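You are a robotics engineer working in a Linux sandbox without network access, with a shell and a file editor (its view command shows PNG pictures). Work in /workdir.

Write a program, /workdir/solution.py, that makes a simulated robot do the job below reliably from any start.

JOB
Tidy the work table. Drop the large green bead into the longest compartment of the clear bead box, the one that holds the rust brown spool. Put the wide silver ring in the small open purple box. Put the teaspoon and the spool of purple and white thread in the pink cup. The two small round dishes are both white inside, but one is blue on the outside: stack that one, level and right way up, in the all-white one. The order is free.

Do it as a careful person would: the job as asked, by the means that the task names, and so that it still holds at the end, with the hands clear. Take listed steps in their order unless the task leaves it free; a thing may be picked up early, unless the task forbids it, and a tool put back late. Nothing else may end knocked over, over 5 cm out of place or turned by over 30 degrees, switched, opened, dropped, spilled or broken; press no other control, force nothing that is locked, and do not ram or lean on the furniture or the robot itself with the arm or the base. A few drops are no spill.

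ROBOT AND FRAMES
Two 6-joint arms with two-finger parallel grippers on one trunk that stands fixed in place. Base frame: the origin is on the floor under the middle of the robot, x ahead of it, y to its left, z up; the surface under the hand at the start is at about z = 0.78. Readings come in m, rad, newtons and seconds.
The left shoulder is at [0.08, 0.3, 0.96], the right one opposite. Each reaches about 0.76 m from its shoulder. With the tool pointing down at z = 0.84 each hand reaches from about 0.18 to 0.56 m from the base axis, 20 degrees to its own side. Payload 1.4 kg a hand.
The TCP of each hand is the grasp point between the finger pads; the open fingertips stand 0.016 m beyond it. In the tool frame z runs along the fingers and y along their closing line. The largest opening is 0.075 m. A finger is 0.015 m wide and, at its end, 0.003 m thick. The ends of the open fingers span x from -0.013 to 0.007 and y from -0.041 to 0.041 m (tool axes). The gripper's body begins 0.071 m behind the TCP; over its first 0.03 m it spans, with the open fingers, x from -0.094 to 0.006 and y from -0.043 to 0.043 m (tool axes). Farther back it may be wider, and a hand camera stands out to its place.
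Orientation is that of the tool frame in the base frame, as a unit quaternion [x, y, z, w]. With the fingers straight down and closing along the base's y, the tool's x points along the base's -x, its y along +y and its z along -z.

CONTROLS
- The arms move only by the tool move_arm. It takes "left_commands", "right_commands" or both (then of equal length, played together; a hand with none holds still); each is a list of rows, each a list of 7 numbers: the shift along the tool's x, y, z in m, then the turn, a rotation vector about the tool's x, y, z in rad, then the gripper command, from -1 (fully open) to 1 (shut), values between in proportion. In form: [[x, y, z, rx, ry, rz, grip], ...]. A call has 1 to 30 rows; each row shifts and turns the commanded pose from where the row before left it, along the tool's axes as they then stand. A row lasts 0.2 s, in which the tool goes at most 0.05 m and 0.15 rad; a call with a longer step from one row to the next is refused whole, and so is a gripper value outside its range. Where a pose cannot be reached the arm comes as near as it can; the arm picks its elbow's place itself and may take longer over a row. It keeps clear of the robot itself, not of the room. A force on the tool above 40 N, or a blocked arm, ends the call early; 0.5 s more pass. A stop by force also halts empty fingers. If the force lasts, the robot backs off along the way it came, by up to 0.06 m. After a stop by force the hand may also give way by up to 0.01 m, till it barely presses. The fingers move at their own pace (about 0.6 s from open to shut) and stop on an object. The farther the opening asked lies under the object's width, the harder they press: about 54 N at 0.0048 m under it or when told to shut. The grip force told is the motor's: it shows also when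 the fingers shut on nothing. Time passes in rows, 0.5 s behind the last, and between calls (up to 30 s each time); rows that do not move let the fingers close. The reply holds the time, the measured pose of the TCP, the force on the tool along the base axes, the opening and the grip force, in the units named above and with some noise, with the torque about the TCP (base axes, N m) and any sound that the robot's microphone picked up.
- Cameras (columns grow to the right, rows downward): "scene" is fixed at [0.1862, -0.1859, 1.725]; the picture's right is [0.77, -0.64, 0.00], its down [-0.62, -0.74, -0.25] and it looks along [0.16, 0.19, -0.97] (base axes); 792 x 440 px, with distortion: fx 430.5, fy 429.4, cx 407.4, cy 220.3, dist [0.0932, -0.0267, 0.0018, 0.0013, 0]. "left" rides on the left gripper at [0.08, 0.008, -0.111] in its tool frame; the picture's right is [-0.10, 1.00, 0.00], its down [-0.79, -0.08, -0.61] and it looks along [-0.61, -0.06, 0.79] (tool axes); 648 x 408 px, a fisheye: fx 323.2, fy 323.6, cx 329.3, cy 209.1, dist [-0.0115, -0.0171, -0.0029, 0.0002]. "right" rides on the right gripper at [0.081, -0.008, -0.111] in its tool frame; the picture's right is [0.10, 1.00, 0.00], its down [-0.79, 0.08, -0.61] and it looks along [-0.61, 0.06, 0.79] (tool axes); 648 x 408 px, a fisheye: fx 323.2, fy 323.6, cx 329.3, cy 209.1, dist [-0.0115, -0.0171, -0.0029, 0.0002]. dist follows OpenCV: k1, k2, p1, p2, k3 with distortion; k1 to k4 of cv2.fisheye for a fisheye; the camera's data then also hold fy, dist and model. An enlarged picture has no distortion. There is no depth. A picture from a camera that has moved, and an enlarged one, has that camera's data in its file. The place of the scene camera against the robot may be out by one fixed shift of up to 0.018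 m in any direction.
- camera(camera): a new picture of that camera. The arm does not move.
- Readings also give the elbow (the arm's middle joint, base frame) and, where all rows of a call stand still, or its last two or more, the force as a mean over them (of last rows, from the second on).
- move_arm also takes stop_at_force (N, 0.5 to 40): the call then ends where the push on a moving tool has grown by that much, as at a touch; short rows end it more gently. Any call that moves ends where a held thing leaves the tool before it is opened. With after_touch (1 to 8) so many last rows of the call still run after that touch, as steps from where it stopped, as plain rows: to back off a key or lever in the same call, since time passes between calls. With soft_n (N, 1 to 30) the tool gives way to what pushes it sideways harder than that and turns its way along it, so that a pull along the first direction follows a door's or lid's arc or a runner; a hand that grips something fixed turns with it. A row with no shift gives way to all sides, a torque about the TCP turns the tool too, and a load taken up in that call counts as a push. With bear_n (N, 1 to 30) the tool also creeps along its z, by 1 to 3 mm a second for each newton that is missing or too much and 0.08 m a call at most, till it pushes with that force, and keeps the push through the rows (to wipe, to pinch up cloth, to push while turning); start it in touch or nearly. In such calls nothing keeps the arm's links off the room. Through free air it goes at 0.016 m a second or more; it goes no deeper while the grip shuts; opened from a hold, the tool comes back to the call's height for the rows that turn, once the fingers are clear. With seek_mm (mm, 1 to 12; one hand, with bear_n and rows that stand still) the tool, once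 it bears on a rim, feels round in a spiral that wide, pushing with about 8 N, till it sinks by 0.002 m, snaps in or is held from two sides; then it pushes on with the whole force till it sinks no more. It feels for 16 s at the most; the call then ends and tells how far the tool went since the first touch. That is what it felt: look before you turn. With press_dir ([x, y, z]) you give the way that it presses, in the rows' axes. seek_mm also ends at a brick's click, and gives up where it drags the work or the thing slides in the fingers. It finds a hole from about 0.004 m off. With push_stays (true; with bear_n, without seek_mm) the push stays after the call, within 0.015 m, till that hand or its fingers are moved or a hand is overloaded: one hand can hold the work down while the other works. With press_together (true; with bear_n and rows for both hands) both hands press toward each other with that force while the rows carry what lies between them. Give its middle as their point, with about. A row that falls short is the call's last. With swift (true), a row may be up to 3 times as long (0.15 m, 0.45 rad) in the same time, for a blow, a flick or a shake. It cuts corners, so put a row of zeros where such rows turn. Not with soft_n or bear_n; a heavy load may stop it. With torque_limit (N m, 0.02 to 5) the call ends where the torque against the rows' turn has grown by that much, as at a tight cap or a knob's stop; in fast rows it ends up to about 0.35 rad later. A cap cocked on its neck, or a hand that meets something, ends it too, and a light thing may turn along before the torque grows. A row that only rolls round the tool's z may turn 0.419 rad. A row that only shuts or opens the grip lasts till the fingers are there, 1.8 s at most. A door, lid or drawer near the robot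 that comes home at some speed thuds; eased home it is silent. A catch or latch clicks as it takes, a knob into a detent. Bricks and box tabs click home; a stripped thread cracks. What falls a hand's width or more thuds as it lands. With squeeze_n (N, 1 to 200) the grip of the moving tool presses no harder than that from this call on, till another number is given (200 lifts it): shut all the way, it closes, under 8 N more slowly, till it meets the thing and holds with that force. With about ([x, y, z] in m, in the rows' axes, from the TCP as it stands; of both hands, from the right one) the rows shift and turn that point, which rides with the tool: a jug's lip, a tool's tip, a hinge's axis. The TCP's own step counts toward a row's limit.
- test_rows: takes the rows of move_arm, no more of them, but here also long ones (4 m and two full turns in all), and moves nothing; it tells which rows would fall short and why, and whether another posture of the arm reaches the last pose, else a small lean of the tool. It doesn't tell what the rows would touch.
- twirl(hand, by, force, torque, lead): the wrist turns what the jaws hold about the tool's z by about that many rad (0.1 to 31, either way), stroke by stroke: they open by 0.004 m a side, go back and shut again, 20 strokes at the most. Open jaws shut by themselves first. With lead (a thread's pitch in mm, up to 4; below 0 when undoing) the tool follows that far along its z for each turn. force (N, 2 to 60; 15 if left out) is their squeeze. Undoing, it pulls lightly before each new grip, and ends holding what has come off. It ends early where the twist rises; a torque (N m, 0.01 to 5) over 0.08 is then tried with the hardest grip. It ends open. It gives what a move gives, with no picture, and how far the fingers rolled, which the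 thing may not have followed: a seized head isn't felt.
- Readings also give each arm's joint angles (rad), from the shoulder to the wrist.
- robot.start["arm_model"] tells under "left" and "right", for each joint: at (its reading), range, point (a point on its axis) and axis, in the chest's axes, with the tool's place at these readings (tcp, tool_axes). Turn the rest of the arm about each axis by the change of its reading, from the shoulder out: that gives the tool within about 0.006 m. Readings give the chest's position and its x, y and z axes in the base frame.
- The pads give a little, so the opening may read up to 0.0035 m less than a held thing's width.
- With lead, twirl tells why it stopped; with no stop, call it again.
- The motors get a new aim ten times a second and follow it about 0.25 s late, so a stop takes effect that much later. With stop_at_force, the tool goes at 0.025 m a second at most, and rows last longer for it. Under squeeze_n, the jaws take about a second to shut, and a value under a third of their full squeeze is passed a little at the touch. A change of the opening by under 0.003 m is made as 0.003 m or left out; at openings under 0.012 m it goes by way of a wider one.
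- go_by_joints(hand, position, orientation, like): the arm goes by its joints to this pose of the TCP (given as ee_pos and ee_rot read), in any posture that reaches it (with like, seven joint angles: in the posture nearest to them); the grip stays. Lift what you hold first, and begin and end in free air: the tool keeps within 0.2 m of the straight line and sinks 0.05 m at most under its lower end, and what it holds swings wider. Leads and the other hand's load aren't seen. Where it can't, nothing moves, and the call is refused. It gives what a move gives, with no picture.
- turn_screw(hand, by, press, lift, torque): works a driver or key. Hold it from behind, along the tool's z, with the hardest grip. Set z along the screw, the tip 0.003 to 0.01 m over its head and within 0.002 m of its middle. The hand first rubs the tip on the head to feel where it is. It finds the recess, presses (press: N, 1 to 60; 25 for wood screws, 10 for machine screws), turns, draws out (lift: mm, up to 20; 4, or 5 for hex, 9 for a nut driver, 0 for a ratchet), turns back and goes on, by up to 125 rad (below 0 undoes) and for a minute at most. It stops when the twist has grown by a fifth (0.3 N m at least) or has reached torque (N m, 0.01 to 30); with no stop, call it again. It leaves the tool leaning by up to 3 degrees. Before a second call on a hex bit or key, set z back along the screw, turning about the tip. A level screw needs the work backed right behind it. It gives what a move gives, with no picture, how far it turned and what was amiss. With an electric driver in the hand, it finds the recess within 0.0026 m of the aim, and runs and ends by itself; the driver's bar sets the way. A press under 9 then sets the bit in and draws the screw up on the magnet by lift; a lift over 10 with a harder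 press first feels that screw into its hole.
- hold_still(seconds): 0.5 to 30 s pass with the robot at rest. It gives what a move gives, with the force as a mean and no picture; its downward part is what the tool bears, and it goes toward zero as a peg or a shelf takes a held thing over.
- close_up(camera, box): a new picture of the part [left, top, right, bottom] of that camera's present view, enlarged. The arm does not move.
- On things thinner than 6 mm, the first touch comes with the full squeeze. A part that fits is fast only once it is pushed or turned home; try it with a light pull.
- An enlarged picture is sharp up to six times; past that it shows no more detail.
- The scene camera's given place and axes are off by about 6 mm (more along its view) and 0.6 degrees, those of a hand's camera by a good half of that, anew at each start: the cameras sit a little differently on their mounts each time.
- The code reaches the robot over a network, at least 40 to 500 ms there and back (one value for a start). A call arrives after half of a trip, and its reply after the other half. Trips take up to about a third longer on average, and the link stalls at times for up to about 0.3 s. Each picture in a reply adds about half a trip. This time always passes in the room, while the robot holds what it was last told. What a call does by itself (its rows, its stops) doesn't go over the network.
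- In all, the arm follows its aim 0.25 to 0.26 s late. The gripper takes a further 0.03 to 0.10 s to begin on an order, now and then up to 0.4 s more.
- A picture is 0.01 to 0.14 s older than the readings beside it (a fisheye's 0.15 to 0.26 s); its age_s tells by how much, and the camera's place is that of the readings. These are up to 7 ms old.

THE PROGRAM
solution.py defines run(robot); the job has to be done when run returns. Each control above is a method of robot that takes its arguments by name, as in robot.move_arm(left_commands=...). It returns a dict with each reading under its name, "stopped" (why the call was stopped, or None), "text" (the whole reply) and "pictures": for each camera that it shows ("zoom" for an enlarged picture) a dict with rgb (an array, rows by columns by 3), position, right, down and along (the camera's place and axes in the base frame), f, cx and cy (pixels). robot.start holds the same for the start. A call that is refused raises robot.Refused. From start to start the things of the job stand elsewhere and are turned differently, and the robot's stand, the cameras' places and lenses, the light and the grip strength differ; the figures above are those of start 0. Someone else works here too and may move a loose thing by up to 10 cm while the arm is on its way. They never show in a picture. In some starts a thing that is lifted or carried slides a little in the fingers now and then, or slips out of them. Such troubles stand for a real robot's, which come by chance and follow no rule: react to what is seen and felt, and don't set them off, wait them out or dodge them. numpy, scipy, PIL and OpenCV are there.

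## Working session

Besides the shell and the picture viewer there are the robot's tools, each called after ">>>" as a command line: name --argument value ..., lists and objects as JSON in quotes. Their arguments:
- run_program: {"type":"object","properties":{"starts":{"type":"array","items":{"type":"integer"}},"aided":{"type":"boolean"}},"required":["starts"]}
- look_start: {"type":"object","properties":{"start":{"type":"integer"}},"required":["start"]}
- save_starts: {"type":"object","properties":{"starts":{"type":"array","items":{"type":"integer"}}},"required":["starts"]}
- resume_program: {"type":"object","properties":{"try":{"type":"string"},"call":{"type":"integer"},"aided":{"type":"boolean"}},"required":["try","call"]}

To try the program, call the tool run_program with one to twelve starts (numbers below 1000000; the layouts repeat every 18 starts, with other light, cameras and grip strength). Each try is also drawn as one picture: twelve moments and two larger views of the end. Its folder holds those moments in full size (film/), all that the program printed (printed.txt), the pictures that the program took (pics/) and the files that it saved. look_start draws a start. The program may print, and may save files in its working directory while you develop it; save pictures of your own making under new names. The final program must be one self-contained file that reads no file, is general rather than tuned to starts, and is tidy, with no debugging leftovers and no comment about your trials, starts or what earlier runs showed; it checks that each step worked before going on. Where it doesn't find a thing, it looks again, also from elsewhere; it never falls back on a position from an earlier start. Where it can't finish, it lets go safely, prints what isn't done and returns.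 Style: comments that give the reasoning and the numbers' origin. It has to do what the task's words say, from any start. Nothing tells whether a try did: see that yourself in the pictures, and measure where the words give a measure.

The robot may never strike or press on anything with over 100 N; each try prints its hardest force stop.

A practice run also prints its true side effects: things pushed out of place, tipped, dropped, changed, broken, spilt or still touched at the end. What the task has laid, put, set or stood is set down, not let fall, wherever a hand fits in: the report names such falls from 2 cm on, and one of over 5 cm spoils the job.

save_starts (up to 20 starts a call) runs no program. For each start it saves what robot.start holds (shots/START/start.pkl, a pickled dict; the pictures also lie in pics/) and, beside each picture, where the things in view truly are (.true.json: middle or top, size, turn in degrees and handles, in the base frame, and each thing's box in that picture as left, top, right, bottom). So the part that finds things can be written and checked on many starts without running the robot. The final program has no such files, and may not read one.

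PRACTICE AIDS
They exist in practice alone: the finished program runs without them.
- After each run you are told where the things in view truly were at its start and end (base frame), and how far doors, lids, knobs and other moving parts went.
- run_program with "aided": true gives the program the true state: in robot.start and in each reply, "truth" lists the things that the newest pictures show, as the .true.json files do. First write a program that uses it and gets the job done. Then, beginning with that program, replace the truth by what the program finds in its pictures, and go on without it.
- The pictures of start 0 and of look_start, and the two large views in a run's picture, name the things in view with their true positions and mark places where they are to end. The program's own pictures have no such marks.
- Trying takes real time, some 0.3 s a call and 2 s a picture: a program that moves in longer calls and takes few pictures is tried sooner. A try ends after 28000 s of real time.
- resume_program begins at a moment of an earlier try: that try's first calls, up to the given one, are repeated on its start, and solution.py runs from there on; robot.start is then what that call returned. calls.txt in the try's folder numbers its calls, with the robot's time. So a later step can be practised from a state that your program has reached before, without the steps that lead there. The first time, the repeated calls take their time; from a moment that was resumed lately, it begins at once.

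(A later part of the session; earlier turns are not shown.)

```bash
cd /workdir && cat src/d_bench.py
```

```text
# ------------------------------------------------------------------ the bench

# Poses of the left hand as (x, y, z, heading, tilt, roll), in degrees; the right hand takes
# their mirror images. They show the whole reach and turn every joint, 0.18 m over the table.
SURVEY = [(0.40, 0.30, 0.97, 0, 0, 0), (0.42, 0.30, 0.96, 90, 0, 0), (0.29, 0.30, 0.99, 0, 0, 0),
          (0.45, 0.32, 1.02, 10, 20, 0), (0.56, 0.17, 1.02, -10, 35, 0), (0.60, 0.13, 1.00, -20, 40, 90),
          (0.45, 0.10, 1.00, -25, 20, 0), (0.50, 0.08, 1.00, -25, 25, -90), (0.42, 0.14, 0.98, -100, 22, 0),
          (0.38, 0.28, 0.96, -110, 0, 0), (0.27, 0.12, 0.99, -25, 0, 0)]
PARKED = (0.25, 0.52, 0.98, 40, 0, 0)
# The beam that carries the arms, and their feet on it.
TRUNK = blocks(([-0.2, -0.38, 0.7], [0.14, 0.38, 0.89]),
               *[([-0.02, y - 0.06, 0.8], [0.13, y + 0.06, 1.0]) for y in (-0.3, 0.3)])
CAMERA_SEAT = np.array([0.08, 0.0, -0.111])
VOXEL, CLUTTER_HEIGHT = 0.01, 0.13


def posture(arm, x, y, z, heading, tilt, roll):
    """The true angles at which the arm reads this pose, mirrored for the right arm."""
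    axes = tool_axes(rad(arm.sign * heading), rad(tilt), rad(arm.sign * roll))
    return arm.kin.solve(np.array([x, arm.sign * y, z]) + arm.kin.shift, axes) + arm.zeros


def in_base(tcps, axes, points):
    """Points given in tool axes, for each of many poses."""
    return tcps[:, None] + points @ np.swapaxes(axes, 1, 2)


def arm_balls(arm, postures):
    """Middles and radii of balls that fill the hand behind its fingers, and the links."""
    elbow, wrist, hub, tcps, axes = arm.kin.chain(postures)
    links = [hub, (hub + wrist) / 2] + [wrist + part * (elbow - wrist) for part in np.linspace(0, 1, 6)]
    return (np.concatenate([in_base(tcps, axes, HAND_BALLS[:, :3]), np.stack(links, 1)], 1),
            np.append(HAND_BALLS[:, 3], [0.045] * len(links)))


def both_fingers(opening):
    depths = np.array([TIP, 0.01, 0.003, -0.005, -0.013, -0.024, -0.035, -0.048, -0.06])
    return np.concatenate([finger_points(opening, side, depths) for side in (-1, 1)])


class Bench:
    """The two arms and what they know of the table."""

    def __init__(self, robot):
        readings = dict(robot.start)
        self.arms = [Arm(robot, name, readings) for name in ("left", "right")]
        self.things = {}            # what stands on the table, by name
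        self.placed = set()         # the names of those that lie in their goals
        self.mat = self.scale = None    # the slabs; the scale is the one under a raised dish
        self.clutter = None         # distance to all else, on a grid

    def other(self, arm):
        return self.arms[arm is self.arms[0]]

    def besides(self, *names):
        """All known things but these, with what the hands hold."""
        held = [arm.carried() for arm in self.arms if arm.held]
        return [thing for thing in [*self.things.values(), *held] if thing.name not in names]

    def loose(self, besides):
        """The names of the things that stand by themselves on the table and are large enough to be in the way."""
        hidden = {"white dish"} if "blue dish" in self.placed else set()
        return {"cup", "purple box", "spool", "white dish", "blue dish"} & set(self.things) - self.placed - hidden - {besides}

    def ground(self, points):
        """The height of what a thing would lie on at these points."""
        height = np.full(points.shape[:-1], TABLE)
        for slab in filter(None, (self.mat, self.scale)):
            height[slab.beside(points) < 0] = slab.middle[2]
        return height

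    # ---- the first look round

    def survey(self):
        views = []
        for arm in self.arms:
            tcp, axes = arm.pose
            arm.follow(arm.straight_path(np.array([tcp[0], tcp[1], max(tcp[2], 0.96)]), axes), 0.15)
        for arm in self.arms:
            for pose in SURVEY:
                arm.follow(joint_path(arm.intended, posture(arm, *pose)))
                views.append(arm.look())
            arm.follow(joint_path(arm.intended, posture(arm, *PARKED)))
        if calibrate(self.arms, views) < 300:
            print("Little of the table's grain could be matched; the arms may be some millimetres out.")
        self.take_stock(views)

    def take_stock(self, views):
        self.mat = Slab("mat", views, MAT)
        self.arms[0].grain = self.arms[1].grain = Grain(views, self.mat)
        for name in ("cup", "purple box", "bead box", "bead", "spool"):
            self.search(name, views)
        self.tell_dishes_apart(views)
        for name in ("spoon", "ring"):      # bare metal last, when its look-alikes are known
            self.search(name, views)
        self.map_clutter(views)

    def search(self, name, views, round_about=None):
        """Look for a thing in these views, all over or within the 0.1 m that it may
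        have been moved from a point. True if it was found."""
        low, high = (REACH_LOW, REACH_HIGH) if round_about is None else (round_about[:2] - 0.125, round_about[:2] + 0.125)
        found = candidates(name, views, low, high, self.ground, self.besides(name))
        if found:
            self.things[name] = found[0]
        return bool(found)

    def tell_dishes_apart(self, views):
        """Find the two white rims, at whatever height, and see which has a blue wall under it."""
        others, rims = self.besides("white dish", "blue dish"), []
        for guess in likely_places("blue dish", views, REACH_LOW, REACH_HIGH, lambda points: TABLE + 0.015, others, 5):
            rim = fit(guess, best_views(guess, views), ANY_WAY[:3], others)
            if rim.contrast > FAIR and abs(rim.position[2] - TABLE - 0.02) < 0.04:
                rims.append(rim)
        for rim in sorted(rims, key=lambda rim: -rim.contrast)[:2]:
            whole, shares = Thing("white dish", rim.position, rim.axes), np.zeros(2)
            for view in views:
                wall = cv2.erode(whole.silhouette(view, "white") & ~rim.silhouette(view, "white") & view.clear,
                                 np.ones((3, 3), np.uint8))
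                shares += (view.colour("navy") * wall).sum(), (view.colour("white") * wall).sum()
            dish = rim if shares[0] > shares[1] else whole
            if dish.name not in self.things:
                if dish.position[2] > TABLE + 0.012 and self.scale is None:
                    self.scale = Slab("black", views, dish.position[2], dish)
                dish.position[2] = self.ground(dish.position)
                self.things[dish.name] = fit(dish, best_views(dish, views), dish.level_ways, others)

    def map_clutter(self, views):
        """Space is free where a view sees through it to the table or to a known thing.
        All other space counts as taken, up to the height of the tallest clutter."""
        level_points = plane_points(REACH_LOW, REACH_HIGH, VOXEL, TABLE)
        layers = np.arange(0, CLUTTER_HEIGHT + 0.05, VOXEL)
        points = (level_points[:, :, None] + layers[:, None] * UP).reshape(len(level_points), -1, 3)
        free = np.zeros(points.shape[:2])
        for view in views:
            bare = np.maximum(view.colour("wood") + view.colour("mat"), 0)
            for thing in self.things.values():
                for colour in thing.shape.layers:
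                    bare = np.maximum(bare, cv2.dilate(thing.silhouette(view, colour), np.ones((7, 7), np.uint8)))
            if self.scale is not None:
                bare = np.maximum(bare, view.covered([self.scale.middle + block_edges(0, [*self.scale.half, 0]) @ self.scale.axes.T]))
            # Closing takes out studs, seams and the fringes between colours.
            bare = cv2.morphologyEx(bare, cv2.MORPH_CLOSE, np.ones((7, 7), np.uint8)) * view.clear
            free += view.sample(bare, points) > 0.7
        free = (free > 0).reshape(*level_points.shape[:2], -1) | (layers > CLUTTER_HEIGHT)
        taken = ~np.maximum.accumulate(free, axis=2)        # nothing floats
        taken[:, :, :2] = False                             # papers and the like are no obstacle to the hand's bulk
        self.clutter = distance_transform_edt(~taken) * VOXEL - VOXEL / 2

    # ---- keeping clear

    def distance(self, points, skip=()):
        """From points to the nearest thing or clutter; farther than 0.05 m is not told apart."""
        nearest = np.full(points.shape[:-1], 0.1)
        low = points[..., 2] < TABLE + CLUTTER_HEIGHT + 0.05
        points = points[low]
        some = map_coordinates(self.clutter, ((points - [*REACH_LOW, TABLE]) / VOXEL).T, order=1, mode="nearest")
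        if self.scale is not None:
            some = np.minimum(some, np.maximum(points[:, 2] - self.scale.middle[2], self.scale.beside(points)))
        for thing in self.things.values():
            if thing.name not in skip:
                near = ((points - thing.middle) ** 2).sum(1) < (thing.shape.radius + 0.07) ** 2
                some[near] = np.minimum(some[near], thing.distance(points[near]))
        nearest[low] = some
        return nearest

    def clearances(self, arm, postures, opening, skip=()):
        """For each posture the room round the fingers (which may touch the table), and round the rest."""
        fingers = self.distance(in_base(*arm.kin.pose(postures), both_fingers(opening)), skip).min(1)
        balls, radii = arm_balls(arm, postures)
        room = np.minimum(self.distance(balls, skip), balls[..., 2] - TABLE)
        room[:, :len(HAND_BALLS)] = np.minimum(room, TRUNK(balls))[:, :len(HAND_BALLS)]
        other = self.other(arm)
        theirs, their_radii = arm_balls(other, other.angles[None])
        tips = in_base(*other.kin.pose(other.angles[None]), np.array([[0.0, 0.0, 0.0], [-0.02, 0.0, -0.04]]))
        theirs, their_radii = np.concatenate([theirs[0], tips[0]]), np.append(their_radii, [0.05, 0.05])
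        apart = (cdist(balls.reshape(-1, 3), theirs) - their_radii).min(1).reshape(room.shape) - 0.04
        return fingers, (np.minimum(room, apart) - radii).min(1)

    def load_clearance(self, arm, held, postures, skip=()):
        points = in_base(*arm.kin.pose(postures), held.at(held.shape.points))
        return np.minimum(self.distance(points, skip), points[..., 2] - TABLE).min(1)

    def travel(self, arm, goal):
        """Go to a posture by the lowest way that keeps well clear of everything."""
        def raised(q, part):        # toward a posture with the hand 0.27 m over the table
            return q + part * (np.array([q[0], 0.35, 1.15, 1.1, q[4], q[5]]) - q)

        start, ways = arm.intended, []
        for first, second in [(0, 0), (0.2, 0.2), (0.5, 0.1), (0.1, 0.5), (0.5, 0.5), (1, 0.4), (0.4, 1), (1, 1)]:
            stops = [start, raised(start, first), raised(goal, second), goal]
            path = np.concatenate([joint_path(a, b) for a, b in zip(stops, stops[1:])])
            fingers, rest = self.clearances(arm, path, arm.opening)
            tips = arm.kin.pose(path)[0][:, 2] - TIP - TABLE
            room = np.min([fingers, rest, tips] + ([self.load_clearance(arm, arm.held, path)] if arm.held else []), 0)
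            # The soft arm cuts corners by a centimetre or two; the ends have the room they have.
            way = np.cumsum(np.linalg.norm(np.diff(arm.kin.pose(path)[0], axis=0, prepend=arm.kin.pose(start)[0][None]), axis=1))
            wanted = np.minimum(0.025, np.minimum(room[0] + 0.2 * way, room[-1] + 0.2 * (way[-1] - way)) - 0.003)
            ways.append(((room - wanted).min(), path))
            if ways[-1][0] >= 0:
                break
        shortfall, path = max(ways, key=lambda way: way[0])
        if shortfall < -0.015:
            raise Setback(f"the {arm.name} arm finds no clear way")
        arm.follow(path, 0.15 if arm.held else 0.22)

    def park(self, arm):
        """True if the arm had to move."""
        away = np.abs(arm.intended - posture(arm, *PARKED)).max() > 0.05
        if away:
            self.travel(arm, posture(arm, *PARKED))
        return away

    # ---- looking again

    def viewpoint(self, arm, point, elevation, not_along=()):
        """Score and posture for a look at a point from about this elevation, past the
        other hand, and from another side than the directions not_along."""
        heading, tilt, roll, aside, far = grid(
            rad(np.arange(-180, 180, 20)), rad([0, 12, 25, 38, 50]), rad(np.arange(-180, 180, 30)), [-0.4, 0, 0.4], [0.22, 0.3])
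        axes = tool_axes(heading, tilt, roll)
        # Some 18 degrees under the picture's top edge the point is clear of the fingers.
        ray = apply(axes, unit(np.stack([np.full_like(aside, -0.33), aside, np.ones_like(aside)], -1)))
        postures = arm.kin.solve(point - far[:, None] * ray - axes @ CAMERA_SEAT, axes)
        score = -10 * np.abs(np.arcsin(-ray[:, 2]) - elevation) - 15 * far - 2 * np.abs(aside)
        for direction in not_along:
            score -= 8 * np.maximum(unit(ray[:, :2]) @ unit(direction[:2] + 1e-9), 0) ** 2
        score -= 0.5 * np.nan_to_num(np.abs(postures - arm.intended)).max(1)
        balls, radii = arm_balls(self.other(arm), self.other(arm).angles[None])
        between = np.clip(ray @ (point - balls[0]).T, 0, far[:, None])
        score -= 10 * (np.linalg.norm(point - between[..., None] * ray[:, None] - balls, axis=-1) < radii + 0.025).any(1)
        best = np.flatnonzero(arm.slack(postures) > 0.12)
        best = best[np.argsort(-score[best])[:600]]
        fingers, rest = self.clearances(arm, postures[best], arm.opening)
        best = best[(fingers > 0.035) & (rest > 0.03) & (arm.kin.pose(postures[best])[0][:, 2] > TABLE + 0.1)]
        return (score[best[0]], postures[best[0]]) if len(best) else (-np.inf, None)

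    def look(self, arm):
        """A view without the pixels that the other hand's fingers may hide."""
        view, other = arm.look(), self.other(arm)
        tcp, axes = other.pose
        if np.linalg.norm(tcp - view.position) < 0.4 and view.sees(tcp[None, None]):
            view.clear &= ~view.covered([tcp + part @ axes.T for part in finger_slices(other.opening)])
        return view

    def look_at(self, point, elevation, arms, not_along=()):
        """A view of a point by the better placed of these arms, in a list; empty if none can get there."""
        plans = [(*self.viewpoint(arm, point, elevation, not_along), arm) for arm in arms]
        _, goal, arm = max(plans, key=lambda plan: plan[0], default=(0, None, None))
        if goal is None:
            return []
        self.travel(arm, goal)
        return [self.look(arm)]

    def look_round(self, point, elevations):
        """Views of a point by the free hands, each from another side. Yields all so far after each."""
        views, free = [], [arm for arm in self.arms if not arm.held]
        for elevation in elevations:
            sides = [point - view.position for view in views[-2:] if np.linalg.norm((point - view.position)[:2]) > 0.08]
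            views = views + self.look_at(point, elevation, free, sides)
            yield views

    def follow_up(self, name, views):
        """Bring a thing's place up to date from fresh views. False if they do not show it."""
        old = self.things[name]
        new = fit(old, views, old.level_ways, self.besides(name))
        if name == "bead box" and len(views) < 3:
            # It has no sharp outline: a view or two tell whether it has stayed, but not finely where it is.
            return new.contrast > FAIR and np.linalg.norm(new.position - old.position) < 0.02
        if new.contrast > FAIR and new.seen > 0.4 and (new.contrast > SURE or apart(old, new) < 0.005):
            self.things[name] = new
            return True
        return self.search(name, views, old.position)

    def notice_changes(self, views, names):
        """Follow up those of these things that ought to show plainly in the views and do not."""
        for name in names:
            weights = [telling(view, self.besides(name)) for view in views]
            thing = judged(self.things[name], views, weights)
            if thing.seen > 0.7 and thing.contrast < 0.3 and max(view.sharpness(thing.middle) for view in views) > 0.5:
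                found = candidates(name, views, thing.position[:2] - 0.125, thing.position[:2] + 0.125, self.ground, self.besides(name))
                if found and found[0].contrast > SURE:
                    self.things[name] = found[0]

    def find_again(self, name):
        """Look for a thing from above where it was last, then from elsewhere, then all over the table."""
        for arm in self.arms:
            self.park(arm)
        views = []
        if name in self.things:
            for views in self.look_round(self.things[name].middle, (1.4, 1.0, 1.0)):
                if len(views) > 1 and self.follow_up(name, views):
                    return
        for arm in self.arms:
            if not arm.held:
                self.park(self.other(arm))
                for pose in SURVEY[2::2]:
                    self.travel(arm, posture(arm, *pose))
                    views.append(self.look(arm))
                if self.search(name, views):
                    return
        raise Setback(f"the {name} is nowhere to be seen")
```

```bash
cd /workdir && cat src/e_jobs.py src/f_work.py
```

```text
# ------------------------------------------------------------------ the five jobs

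HEADINGS = rad(np.arange(-180, 180, 15))


class Options:
    """Tool poses to choose from. Costs are reckoned in millimetres of lost clearance.
    The hand starts from the pose plus come, and leaves to the pose plus go."""

    def __init__(self, tcps, axes, cost, come, go=None):
        self.tcps, self.axes, self.cost = tcps, axes, cost
        self.come = np.broadcast_to(come, tcps.shape)
        self.go = self.come if go is None else np.broadcast_to(go, tcps.shape)

    def __getitem__(self, index):
        return Options(*(values[index] for values in (self.tcps, self.axes, self.cost, self.come, self.go)))


def pinch(points, axes, depth):
    """The TCPs that bring these points between the pads, with the fingers' lowest corner depth below."""
    x, z = grid(np.arange(-0.03, 0.0061, 0.001), np.arange(TIP - 0.025, TIP + 1e-6, 0.001))
    pad = np.stack([x, 0 * x, z], -1)[x >= np.interp(-z, -FINGER[:, 0], FINGER[:, 1]) - 1e-6]
    heights = axes[:, 2] @ pad.T
    heights -= heights.min(1, keepdims=True) + depth
    weights = np.exp(-(heights / 0.0012) ** 2 - ((pad - [0, 0, TIP]) ** 2).sum(1) / 0.02 ** 2)
    return points - apply(axes, weights @ pad / weights.sum(1, keepdims=True))


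def lowered(held, axes, own_point, places, floor):
    """The TCPs that bring a point of the held thing over these places, and its lowest point to floor."""
    tcps = places - axes @ held.at(own_point)
    tcps[:, 2] = floor - (axes[:, 2] @ held.at(held.shape.points).T).min(1)
    return tcps


def hanging(direction, heading, lean, aside):
    """Tool axes that point a direction of the tool's x-z plane down, with the fingers toward
    heading; its upper end then leans back toward the hand by lean, and sideways by aside."""
    tilt = np.arctan2(direction[0], direction[2])
    heading = heading + np.pi * (tilt < 0)
    return turn(aside[:, None] * level(heading)) @ tool_axes(heading, tilt - np.sign(tilt) * lean)


def room_in_cup(cup, points):
    """How far inside the cup's wall these points are; ample for those above its rim."""
    own = cup.own(points)
    inside = np.interp(own[..., 2], [CUP_FLOOR, CUP_HEIGHT], CUP_INSIDE) - np.hypot(own[..., 0], own[..., 1])
    return np.where(own[..., 2] < CUP_HEIGHT + 0.01, inside, 1.0).min(-1)


class Job:
    """One thing and where it goes."""
    name = goal = None
    opening = width = None      # fingers apart on the way in; least and most reading on the thing
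    squeeze = 25                # newtons
    slides = ()                 # the ways (tool axes) in which it can move in the fingers so that it matters
    in_goal = ()                # what else may already be there
    elevations = (1.4, 0.9, 0.9)    # of the looks that check the outcome

    def grasps(self, thing):
        raise NotImplementedError

    def places(self, bench, held):
        raise NotImplementedError

    def way_down(self, place):
        """Where the hand stops on its way to the place, from that place."""
        return [0.6 * place.come, 0.2 * place.come]

    def sees_goal(self, bench, views):
        return bench.follow_up(self.goal, views)

    def resting(self, bench, views):
        """The thing as these views show it in its goal; None if it is not rightly there."""
        raise NotImplementedError


class BeadJob(Job):
    name, goal, opening, width = "bead", "bead box", 0.036, (0.009, 0.021)

    def grasps(self, thing):
        heading, tilt = grid(HEADINGS, rad([-24, -12, 0, 12, 24, 34]))
        axes = tool_axes(heading, tilt)
        return Options(pinch(thing.middle, axes, 0.006), axes, 6 * np.abs(tilt), 0.06 * UP)

    def places(self, bench, held):
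        """As deep in the free half of the compartment as the fingers fit. The box is far off,
        so the hand leans over its front rows."""
        case = bench.things[self.goal]
        heading, tilt, roll, along, fall = grid(rad(np.arange(-60, 61, 15)), rad(np.arange(20, 71, 7)),
                                                rad(np.arange(-120, 121, 20)), [0.04, 0.065], np.arange(0.012, 0.046, 0.004))
        axes = tool_axes(heading, tilt, roll)
        places = case.at(np.stack([along, np.full_like(along, CELL_Y), 0 * along], -1))
        tcps = lowered(held, axes, held.shape.middle, places, case.position[2] + 0.002 + fall)
        return Options(tcps, axes, 500 * fall + 60 * np.abs(along - 0.06), 0.045 * UP - 0.02 * axes[:, :, 2])

    def resting(self, bench, views):
        case = bench.things[self.goal]
        floor = case.at(np.array([0.06, CELL_Y, 0.002]))
        for thing in candidates(self.name, views, floor[:2] - 0.07, floor[:2] + 0.07, lambda points: floor[2], []):
            x, y, _ = case.own(thing.middle)
            if abs(y - CELL_Y) < CELL_HALF and abs(x) < CASE_HALF[0]:
                return thing
        return None


class RingJob(Job):
    name, goal, opening, width = "ring", "purple box", 0.047, (0.022, 0.032)

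    def grasps(self, thing):
        # The ring is 6 mm high, so the fingertips are sent 1.5 mm into the table, to touch it for sure.
        heading, tilt = grid(HEADINGS, rad([-24, -12, 0, 12, 24, 34]))
        axes = tool_axes(heading, tilt)
        return Options(pinch(thing.middle, axes, 0.003) - 0.0015 * UP, axes, 10 * np.abs(tilt), 0.06 * UP)

    def places(self, bench, held):
        box = bench.things[self.goal]
        heading, tilt, roll, fall = grid(HEADINGS, rad([0, 12, 24, 34]), rad(np.arange(-180, 180, 45)), [0.005, 0.008, 0.012, 0.016])
        axes = tool_axes(heading, tilt, roll)
        slant = np.arccos(np.clip(axes[:, 2] @ held.axes[:, 2], -1, 1))
        tcps = lowered(held, axes, held.shape.middle, box.position, box.position[2] + BOX_FLOOR + fall)
        return Options(tcps, axes, 1200 * fall + 10 * slant, 0.06 * UP)

    def resting(self, bench, views):
        box = bench.things[self.goal]
        floor = box.at(BOX_FLOOR * UP)
        for thing in candidates(self.name, views, floor[:2] - 0.04, floor[:2] + 0.04, lambda points: floor[2], []):
            if np.abs(box.own(thing.middle)[:2]).max() < 0.035:
                return thing
        return None


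class DishJob(Job):
    """The dish is wider than the fingers open, so it is pinched by its wall, one finger in it and one under it."""
    name, goal, opening, width, squeeze = "blue dish", "white dish", 0.017, (0.0008, 0.015), 45
    slides = ANY_WAY
    SLOPE = rad(42)
    NESTED = 0.011              # how much higher it stands in the other dish

    def grasps(self, thing):
        heading, roll = grid(rad(np.arange(-180, 180, 7.5)), rad([-90, 90]))
        axes = tool_axes(heading, np.pi / 2 - self.SLOPE, roll)
        rim = thing.at(0.0225 * UP) - 0.0535 * level(heading)
        # The pads widen toward -x, so their middle is 4 mm that way.
        return Options(rim + axes @ [0.004, 0, -0.004], axes, 0 * heading, -0.05 * axes[:, :, 2], 0.04 * UP)

    def places(self, bench, held):
        under = bench.things[self.goal]
        axes = turn(rad(np.arange(-180, 180, 7.5))[:, None] * UP) @ held.axes.T
        tcps = under.position + (self.NESTED + 0.003) * UP - axes @ held.position
        return Options(tcps, axes, np.zeros(len(axes)), 0.05 * UP, -0.04 * axes[:, :, 2])

    def sees_goal(self, bench, views):
        """The upper dish hides the lower one, so the stack is known by its rim's height."""
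        old = bench.things[self.goal].position
        for rim in candidates(self.name, views, old[:2] - 0.125, old[:2] + 0.125, lambda points: old[2] + self.NESTED, []):
            rim = fit(rim, views, ANY_WAY[:3])
            if rim.contrast > SURE and abs(rim.position[2] - old[2] - self.NESTED) < 0.005:
                if np.linalg.norm((rim.position - old)[:2]) > 0.02:
                    bench.things[self.goal] = Thing(self.goal, rim.position - self.NESTED * UP, np.eye(3))
                return True
        return bench.follow_up(self.goal, views)

    def resting(self, bench, views):
        under = bench.things[self.goal]
        thing = fit(Thing(self.name, under.position + self.NESTED * UP, np.eye(3)), views, ANY_WAY[:5])
        off = thing.position - under.position - self.NESTED * UP
        level_enough = thing.axes[2, 2] > np.cos(rad(5))
        return thing if thing.contrast > SURE and level_enough and np.hypot(*off[:2]) < 0.012 and abs(off[2]) < 0.005 else None


class SpoolJob(Job):
    """The spool is longer than the cup is wide. It is taken near one end with the fingers slanting
    along it, so that it can be stood up in the cup without the hand lying flat."""
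    name, goal, opening, width = "spool", "cup", 0.056, (0.03, 0.042)
    slides = ANY_WAY[[0, 2, 4]]
    elevations = (1.0, 1.0, 1.0)    # from straight above one looks through its core

    def grasps(self, thing):
        end, from_middle, tilt, aside = grid([-1, 1], [0.025, 0.031], rad([-34, -27, -20, 25, 33, 40]), rad([-20, -10, 0, 10, 20]))
        toward = end[:, None] * thing.axes[:, 0]        # from the fingers to the end that goes down
        axes = turn(aside[:, None] * toward) @ tool_axes(heading_of(toward) + np.pi * (tilt < 0), tilt)
        tcps = pinch(thing.middle - from_middle[:, None] * toward, axes, 0.010)
        return Options(tcps, axes, 10 * np.abs(aside) + 300 * (from_middle - 0.025), 0.065 * UP)

    def places(self, bench, held):
        cup = bench.things[self.goal]
        end = np.sign(held.axes[:, 0] @ (held.middle - [0, 0, TIP / 2]))
        heading, lean, aside, fall = grid(HEADINGS, rad([-6, 0, 6, 12]), rad([-8, 0, 8]), [0.003, 0.007, 0.012, 0.018, 0.026, 0.035])
        axes = hanging(end * held.axes[:, 0], heading, lean, aside)
        foot = held.shape.middle + [end * SPOOL_HALF, 0, 0]
        tcps = lowered(held, axes, foot, cup.position, cup.position[2] + CUP_FLOOR + fall)
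        room = room_in_cup(cup, in_base(tcps, axes, held.at(held.shape.points)))
        cost = 700 * fall + 30 * np.hypot(lean, aside) + 3000 * np.maximum(0.003 - room, 0)
        return Options(tcps, axes, cost, (CUP_HEIGHT + 0.015 - fall)[:, None] * UP, 0.06 * UP)[room > 0]

    def resting(self, bench, views):
        """Its top stands out of the cup; its foot is as nearly under that as the wall allows."""
        cup = bench.things[self.goal]
        guesses = [Thing("spool's top", cup.at(np.array([x, y, CUP_FLOOR + 2 * SPOOL_HALF])), np.eye(3))
                   for x, y in zip(*grid(*[np.arange(-0.03, 0.031, 0.0075)] * 2))]
        top = best_fit(guesses, views, ANY_WAY[:3], [])
        x, y, z = cup.own(top.position)
        if top.contrast < FAIR or np.hypot(x, y) > 0.036 or not 0.085 < z < 0.11:
            return None
        foot = cup.at(np.array([x, y, 0]) * min(1, 0.007 / (np.hypot(x, y) + 1e-9)) + CUP_FLOOR * UP)
        along = unit(top.position - foot)
        axes = turn(heading_of(along) * UP) @ turn([0, -np.arcsin(along[2]), 0])
        return Thing(self.name, top.position - axes @ [SPOOL_HALF, 0, SPOOL_RADIUS], axes)


class SpoonJob(Job):
    """The spoon goes in bowl first beside the spool, and is held slantwise like it."""
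    name, goal, opening, width = "spoon", "cup", 0.028, (0.002, 0.013)
    slides = ANY_WAY[[0, 2, 4]]
    in_goal = ("spool",)
    elevations = (0.8, 0.8, 1.2)
    POINT = np.array([0.07, 0, 0.011])      # the bowl's tip

    def grasps(self, thing):
        along, tilt, aside = grid([-0.018, -0.026, -0.034], rad([-34, -27, -20, -10, 10, 20, 30, 38]), rad([-10, 0, 10]))
        toward = thing.axes[:, 0]
        axes = turn(aside[:, None] * toward) @ tool_axes(heading_of(toward) + np.pi * (tilt < 0), tilt)
        points = thing.at(np.stack([along, 0 * along, np.full_like(along, 0.005)], -1))
        return Options(pinch(points, axes, 0.005) - 0.001 * UP, axes, 25 * np.abs(aside) - 150 * along, 0.06 * UP)

    def places(self, bench, held):
        """The bowl goes down by the wall, beyond the spool (side 1) or on the hand's side of it."""
        cup, spool = bench.things[self.goal], bench.things.get("spool")
        heading, lean, side, fall = grid(HEADINGS, rad([-10, -5, 0, 5, 10, 15]), [-1, 1], [0.012, 0.018, 0.026, 0.035])
        axes = hanging(held.axes[:, 0], heading, lean, 0 * lean)
        outward = side[:, None] * level(heading)
        # The bowl is 9 mm deep, and its middle 23 mm from its tip.
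        radius = np.interp(CUP_FLOOR + fall + 0.023, [CUP_FLOOR, CUP_HEIGHT], CUP_INSIDE) - 0.009
        tcps = lowered(held, axes, np.array([0.047, 0, 0.007]), cup.position + radius[:, None] * outward, cup.position[2] + CUP_FLOOR + fall)
        cost = 400 * fall + 3 * (side < 0)
        if spool is not None and room_in_cup(cup, spool.middle[None]) > 0:
            # Where the spool leans, and where the handle would push its top aside, is the worse side.
            edge = outward @ (spool.at(np.array([SPOOL_HALF, 0, SPOOL_RADIUS])) - cup.position) + SPOOL_RADIUS
            cost += 500 * (edge - SPOOL_RADIUS) + 500 * np.maximum(edge - radius + 0.06 * np.tan(side * lean), 0)
        tips = ((tcps + axes @ held.at(self.POINT) - cup.position) * outward).sum(1)
        come = (2 * SPOOL_HALF + 0.015 - fall)[:, None] * UP + (CUP_INSIDE[1] - 0.004 - tips)[:, None] * outward
        return Options(tcps, axes, cost, come, 0.06 * UP - 0.03 * axes[:, :, 2])

    def way_down(self, place):
        """The point passes the spool's top far out, and only then, just over the rim, comes inward."""
        low = place.come - 0.028 * UP
        return [low, low * [0.25, 0.25, 1] - 0.004 * UP, 0.4 * low * [0, 0, 1]]

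    def resting(self, bench, views):
        cup, guesses = bench.things[self.goal], []
        for heading, lean, back in zip(*grid(HEADINGS, rad([10, 20, 30, 40]), [-0.015, 0.0, 0.018])):
            axes = turn(heading * UP) @ turn([0, np.pi / 2 + lean, 0])
            tip = cup.at((CUP_FLOOR + 0.003) * UP) + back * level(heading)
            guesses.append(Thing(self.name, tip - axes @ [0.07, 0, 0.012], axes))
        thing = best_fit(guesses, views, ANY_WAY[:5], bench.besides(self.name))
        return thing if thing.contrast > 0.3 and room_in_cup(cup, thing.at(BOWL).mean(0)[None]) < 0.04 else None


# Small things first; the spool before the spoon, which then fills the gap that is left.
JOBS = [BeadJob(), RingJob(), DishJob(), SpoolJob(), SpoonJob()]


# ------------------------------------------------------------------ taking and putting

def rate(bench, arm, options, opening, skip=(), held=None, held_skip=()):
    """A score for each option: room round the hand and in the joints, less its cost."""
    offsets = [0 * options.come, 0.35 * options.come, options.come, options.go]
    postures = [arm.kin.solve(options.tcps + offset, options.axes) for offset in offsets]
    slack = np.min([arm.slack(q) for q in postures], 0)
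    plain = np.where(slack > 0.04, 25 * np.minimum(slack, 0.22) - options.cost, -np.inf)
    scores = np.full(len(plain), -np.inf)
    order = np.argsort(-plain)[:np.isfinite(plain).sum()]
    for first in range(0, len(order), 300):
        some = order[first:first + 300]
        if plain[some[0]] < scores.max() - 8:   # the rest could hardly catch up
            break
        fingers, rest = np.full(len(some), 0.008), np.full(len(some), 0.025)
        for q in postures:
            now = bench.clearances(arm, q[some], opening, skip)
            fingers, rest = np.minimum(fingers, now[0]), np.minimum(rest, now[1])
            if held is not None:
                rest = np.minimum(rest, 0.006 + bench.load_clearance(arm, held, q[some], held_skip) * 4)
            keep = (fingers > 0.0015) & (rest > 0.004)
            some, fingers, rest = some[keep], fingers[keep], rest[keep]
            if not len(some):
                break
        scores[some] = plain[some] + 1200 * (fingers - 0.008) + 500 * (rest - 0.025)
    return scores


def plan_place(bench, arm, job, held, stay=False):
    """The best pose to let go in, and its score. With stay, one near the present pose is preferred."""
    options = job.places(bench, held)
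    if stay:
        options.cost = options.cost + 8 * np.linalg.norm(turn_between(arm.pose[1], options.axes), axis=1)
    # The dish's lower finger has to go right down to the other dish's wall.
    skip = (job.name, job.goal) if isinstance(job, DishJob) else (job.name,)
    scores = rate(bench, arm, options, job.width[1] + 0.006, skip, held, (job.name, job.goal, *job.in_goal))
    return (scores.max(), options[scores.argmax()]) if np.isfinite(scores).any() else (-np.inf, None)


def plan_grasp(bench, job):
    """The arm and grasp that do best for both taking the thing and putting it down."""
    thing, plans = bench.things[job.name], []
    options = job.grasps(thing)
    for arm in bench.arms:
        scores, tried = rate(bench, arm, options, job.opening, (job.name,)), []
        for k in np.argsort(-scores)[:np.isfinite(scores).sum()]:
            held = thing.into(options.tcps[k], options.axes[k])
            # Grasps that hold the thing alike would be put down alike.
            mark = np.append(held.axes[:, 0 if thing.shape.period else 2] * 0.03, held.middle)
            if len(tried) < 10 and all(np.linalg.norm(mark - earlier) > 0.003 for earlier in tried):
                tried.append(mark)
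                plans.append((scores[k] + plan_place(bench, arm, job, held)[0], arm, options[k]))
    score, arm, grasp = max(plans, key=lambda plan: plan[0], default=(-np.inf, None, None))
    if not np.isfinite(score):
        raise Setback(f"no hand can take the {job.name} to its place from where it lies")
    return arm, grasp


def grips(arm, job):
    return job.width[0] < arm.opening < job.width[1]


def check_grip(arm, job):
    if not grips(arm, job):
        raise Setback(f"the {job.name} is not in the fingers")


def moved_since(bench, before):
    return any(apart(before[name], thing) > 0.01 for name, thing in bench.things.items() if name in before)


def take(bench, job):
    """Take the job's thing and lift it. Returns the arm that holds it."""
    for _ in range(4):
        for arm in bench.arms:
            bench.park(arm)
        arm, grasp = plan_grasp(bench, job)
        before = dict(bench.things)
        arm.set_opening(job.opening)
        bench.travel(arm, arm.kin.solve(grasp.tcps + grasp.come, grasp.axes))
        views = [arm.look()]
        bench.notice_changes(views, bench.loose(job.name))
        if not bench.follow_up(job.name, views):
            bench.find_again(job.name)
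        elif not moved_since(bench, before):
            break
    else:
        raise Setback(f"the {job.name} does not stay where it is seen")
    planned = before[job.name]

    def aim():      # the grasp moves along with the thing
        now = bench.things[job.name]
        swing = turn(((heading_of(now.axes[:, 0]) - heading_of(planned.axes[:, 0]) + np.pi / 2) % np.pi - np.pi / 2) * UP)
        return now.middle + swing @ (grasp.tcps - planned.middle), swing @ grasp.axes

    tcp, axes = aim()
    arm.way_out = tcp + grasp.come
    arm.slide(tcp + 0.7 * grasp.come, axes)
    arm.slide(tcp + 0.4 * grasp.come, axes)
    arm.settle(0.003)
    if not bench.follow_up(job.name, [arm.look()]) or apart(planned, bench.things[job.name]) > 0.015:
        raise Setback(f"the {job.name} is not where it was")
    tcp, axes = aim()
    arm.slide(tcp + 0.15 * grasp.come, axes, 0.04)
    arm.settle(0.002)
    arm.slide(tcp, axes, 0.03)
    arm.settle(0.0012, 3, 0.004)
    arm.set_opening(0.0, job.squeeze)
    check_grip(arm, job)
    # Closing centres the thing between the pads; only its height in them is as the arm stands.
    arm.held = bench.things.pop(job.name).into(np.array([*tcp[:2], arm.pose[0][2]]), axes)
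    arm.taken_at, arm.way_out = (tcp, axes), tcp + grasp.go
    arm.come_out()
    check_grip(arm, job)
    return arm


def put(bench, arm, job):
    """Carry the held thing to its goal, see how both stand, and set it down."""
    watcher = bench.other(arm)
    for attempt in range(6):
        score, place = plan_place(bench, arm, job, arm.held, attempt > 0)
        over = None if place is None else place.tcps + place.come
        if attempt and over is not None and np.linalg.norm(over - arm.pose[0]) < 0.025 and np.linalg.norm(turn_between(arm.pose[1], place.axes)) < 0.3:
            break
        if bench.park(watcher):     # it may have stood in the way of a better pose
            continue
        if place is None:
            raise Setback(f"the {job.name} cannot be put down as it is held")
        bench.travel(arm, arm.kin.solve(over, place.axes))
        arm.settle(0.004)
        check_grip(arm, job)
        views = [arm.look()]
        if len(job.slides):     # its own camera sees the held thing end on, so the other hand looks from the side
            ahead = place.axes[:, 2]
            views += bench.look_at((arm.carried().middle + bench.things[job.goal].middle) / 2, 0.6, [watcher], [ahead, -ahead])
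        if not see_before_putting(bench, arm, job, views):
            bench.find_again(job.goal)
    else:
        raise Setback(f"the {job.goal} does not stay where it is seen")
    arm.way_out = over
    for offset in [place.come, *job.way_down(place)]:
        arm.slide(place.tcps + offset, place.axes, 0.04)
        arm.settle(0.002, 3, 0.012)
    arm.slide(place.tcps, speed=0.03)
    arm.settle(0.002, 2, 0.003)
    check_grip(arm, job)
    DEVLOOK(bench, arm, job)
    let_go(bench, arm, place.tcps + place.go)


def let_go(bench, arm, way_out):
    arm.set_opening(arm.opening + 0.009)
    bench.things[arm.held.name], arm.held, arm.way_out = arm.carried(), None, way_out
    arm.come_out()


def see_before_putting(bench, arm, job, views):
    """Bring the goal, its neighbours and the hold on the thing up to date. False if the goal is not seen."""
    if len(job.slides):
        tcp, axes = arm.pose
        ways = np.hstack([job.slides[:, :3] @ axes.T, job.slides[:, 3:] @ axes.T])
        thing = fit(arm.carried(), views, ways, bench.besides(job.name))
        if thing.contrast > FAIR:
            arm.held = thing.into(tcp, axes)
    bench.notice_changes(views, bench.loose(job.goal))
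    return bench.follow_up(job.goal, views)


def is_done(bench, job):
    """Look from two sides, and from a third if in doubt, whether the job's thing rests in its goal."""
    for _ in range(2):
        seen = False
        for views in bench.look_round(bench.things[job.goal].middle, job.elevations):
            seen = len(views) > 1 and job.sees_goal(bench, views)
            thing = job.resting(bench, views) if seen else None
            if thing is not None:
                bench.things[job.name] = thing
                bench.placed.add(job.name)
                return True
        if seen:
            break
        bench.find_again(job.goal)
    bench.placed.discard(job.name)
    return False


def recover(bench, job):
    """After a setback: take the hands out, and set down what one still holds where it was taken."""
    for arm in bench.arms:
        if arm.held and not grips(arm, job):
            below = arm.carried().middle
            below[2] = bench.ground(below)
            bench.things[job.name], arm.held = Thing(job.name, below, np.eye(3)), None
        if not arm.held and arm.asked_opening == 0:
            arm.set_opening(job.opening)
        arm.come_out()
        if arm.held:
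            tcp, axes = arm.taken_at
            bench.park(bench.other(arm))
            bench.travel(arm, arm.kin.solve(tcp + 0.05 * UP, axes))
            arm.slide(tcp + 0.003 * UP, speed=0.04)
            arm.settle(0.002, 2, 0.006)
            let_go(bench, arm, tcp - 0.05 * axes[:, 2])


def do(bench, job):
    """Up to four goes at one job. True once it is seen to be done."""
    for attempt in range(4):
        try:
            if job.goal not in bench.things:
                bench.find_again(job.goal)
            if attempt or job.name not in bench.things:
                bench.find_again(job.name)
            put(bench, take(bench, job), job)
            if is_done(bench, job):
                return True
            print(f"The {job.name} does not rest in the {job.goal}.")
        except Setback as setback:
            print(f"Setback: {setback}.")
            recover(bench, job)
    return False


def run(robot):
    bench = Bench(robot)
    bench.survey()
    undone = [job for job in JOBS if not do(bench, job)]
    for arm in bench.arms:
        bench.park(arm)
    print("Not done:", [job.name for job in undone])
```

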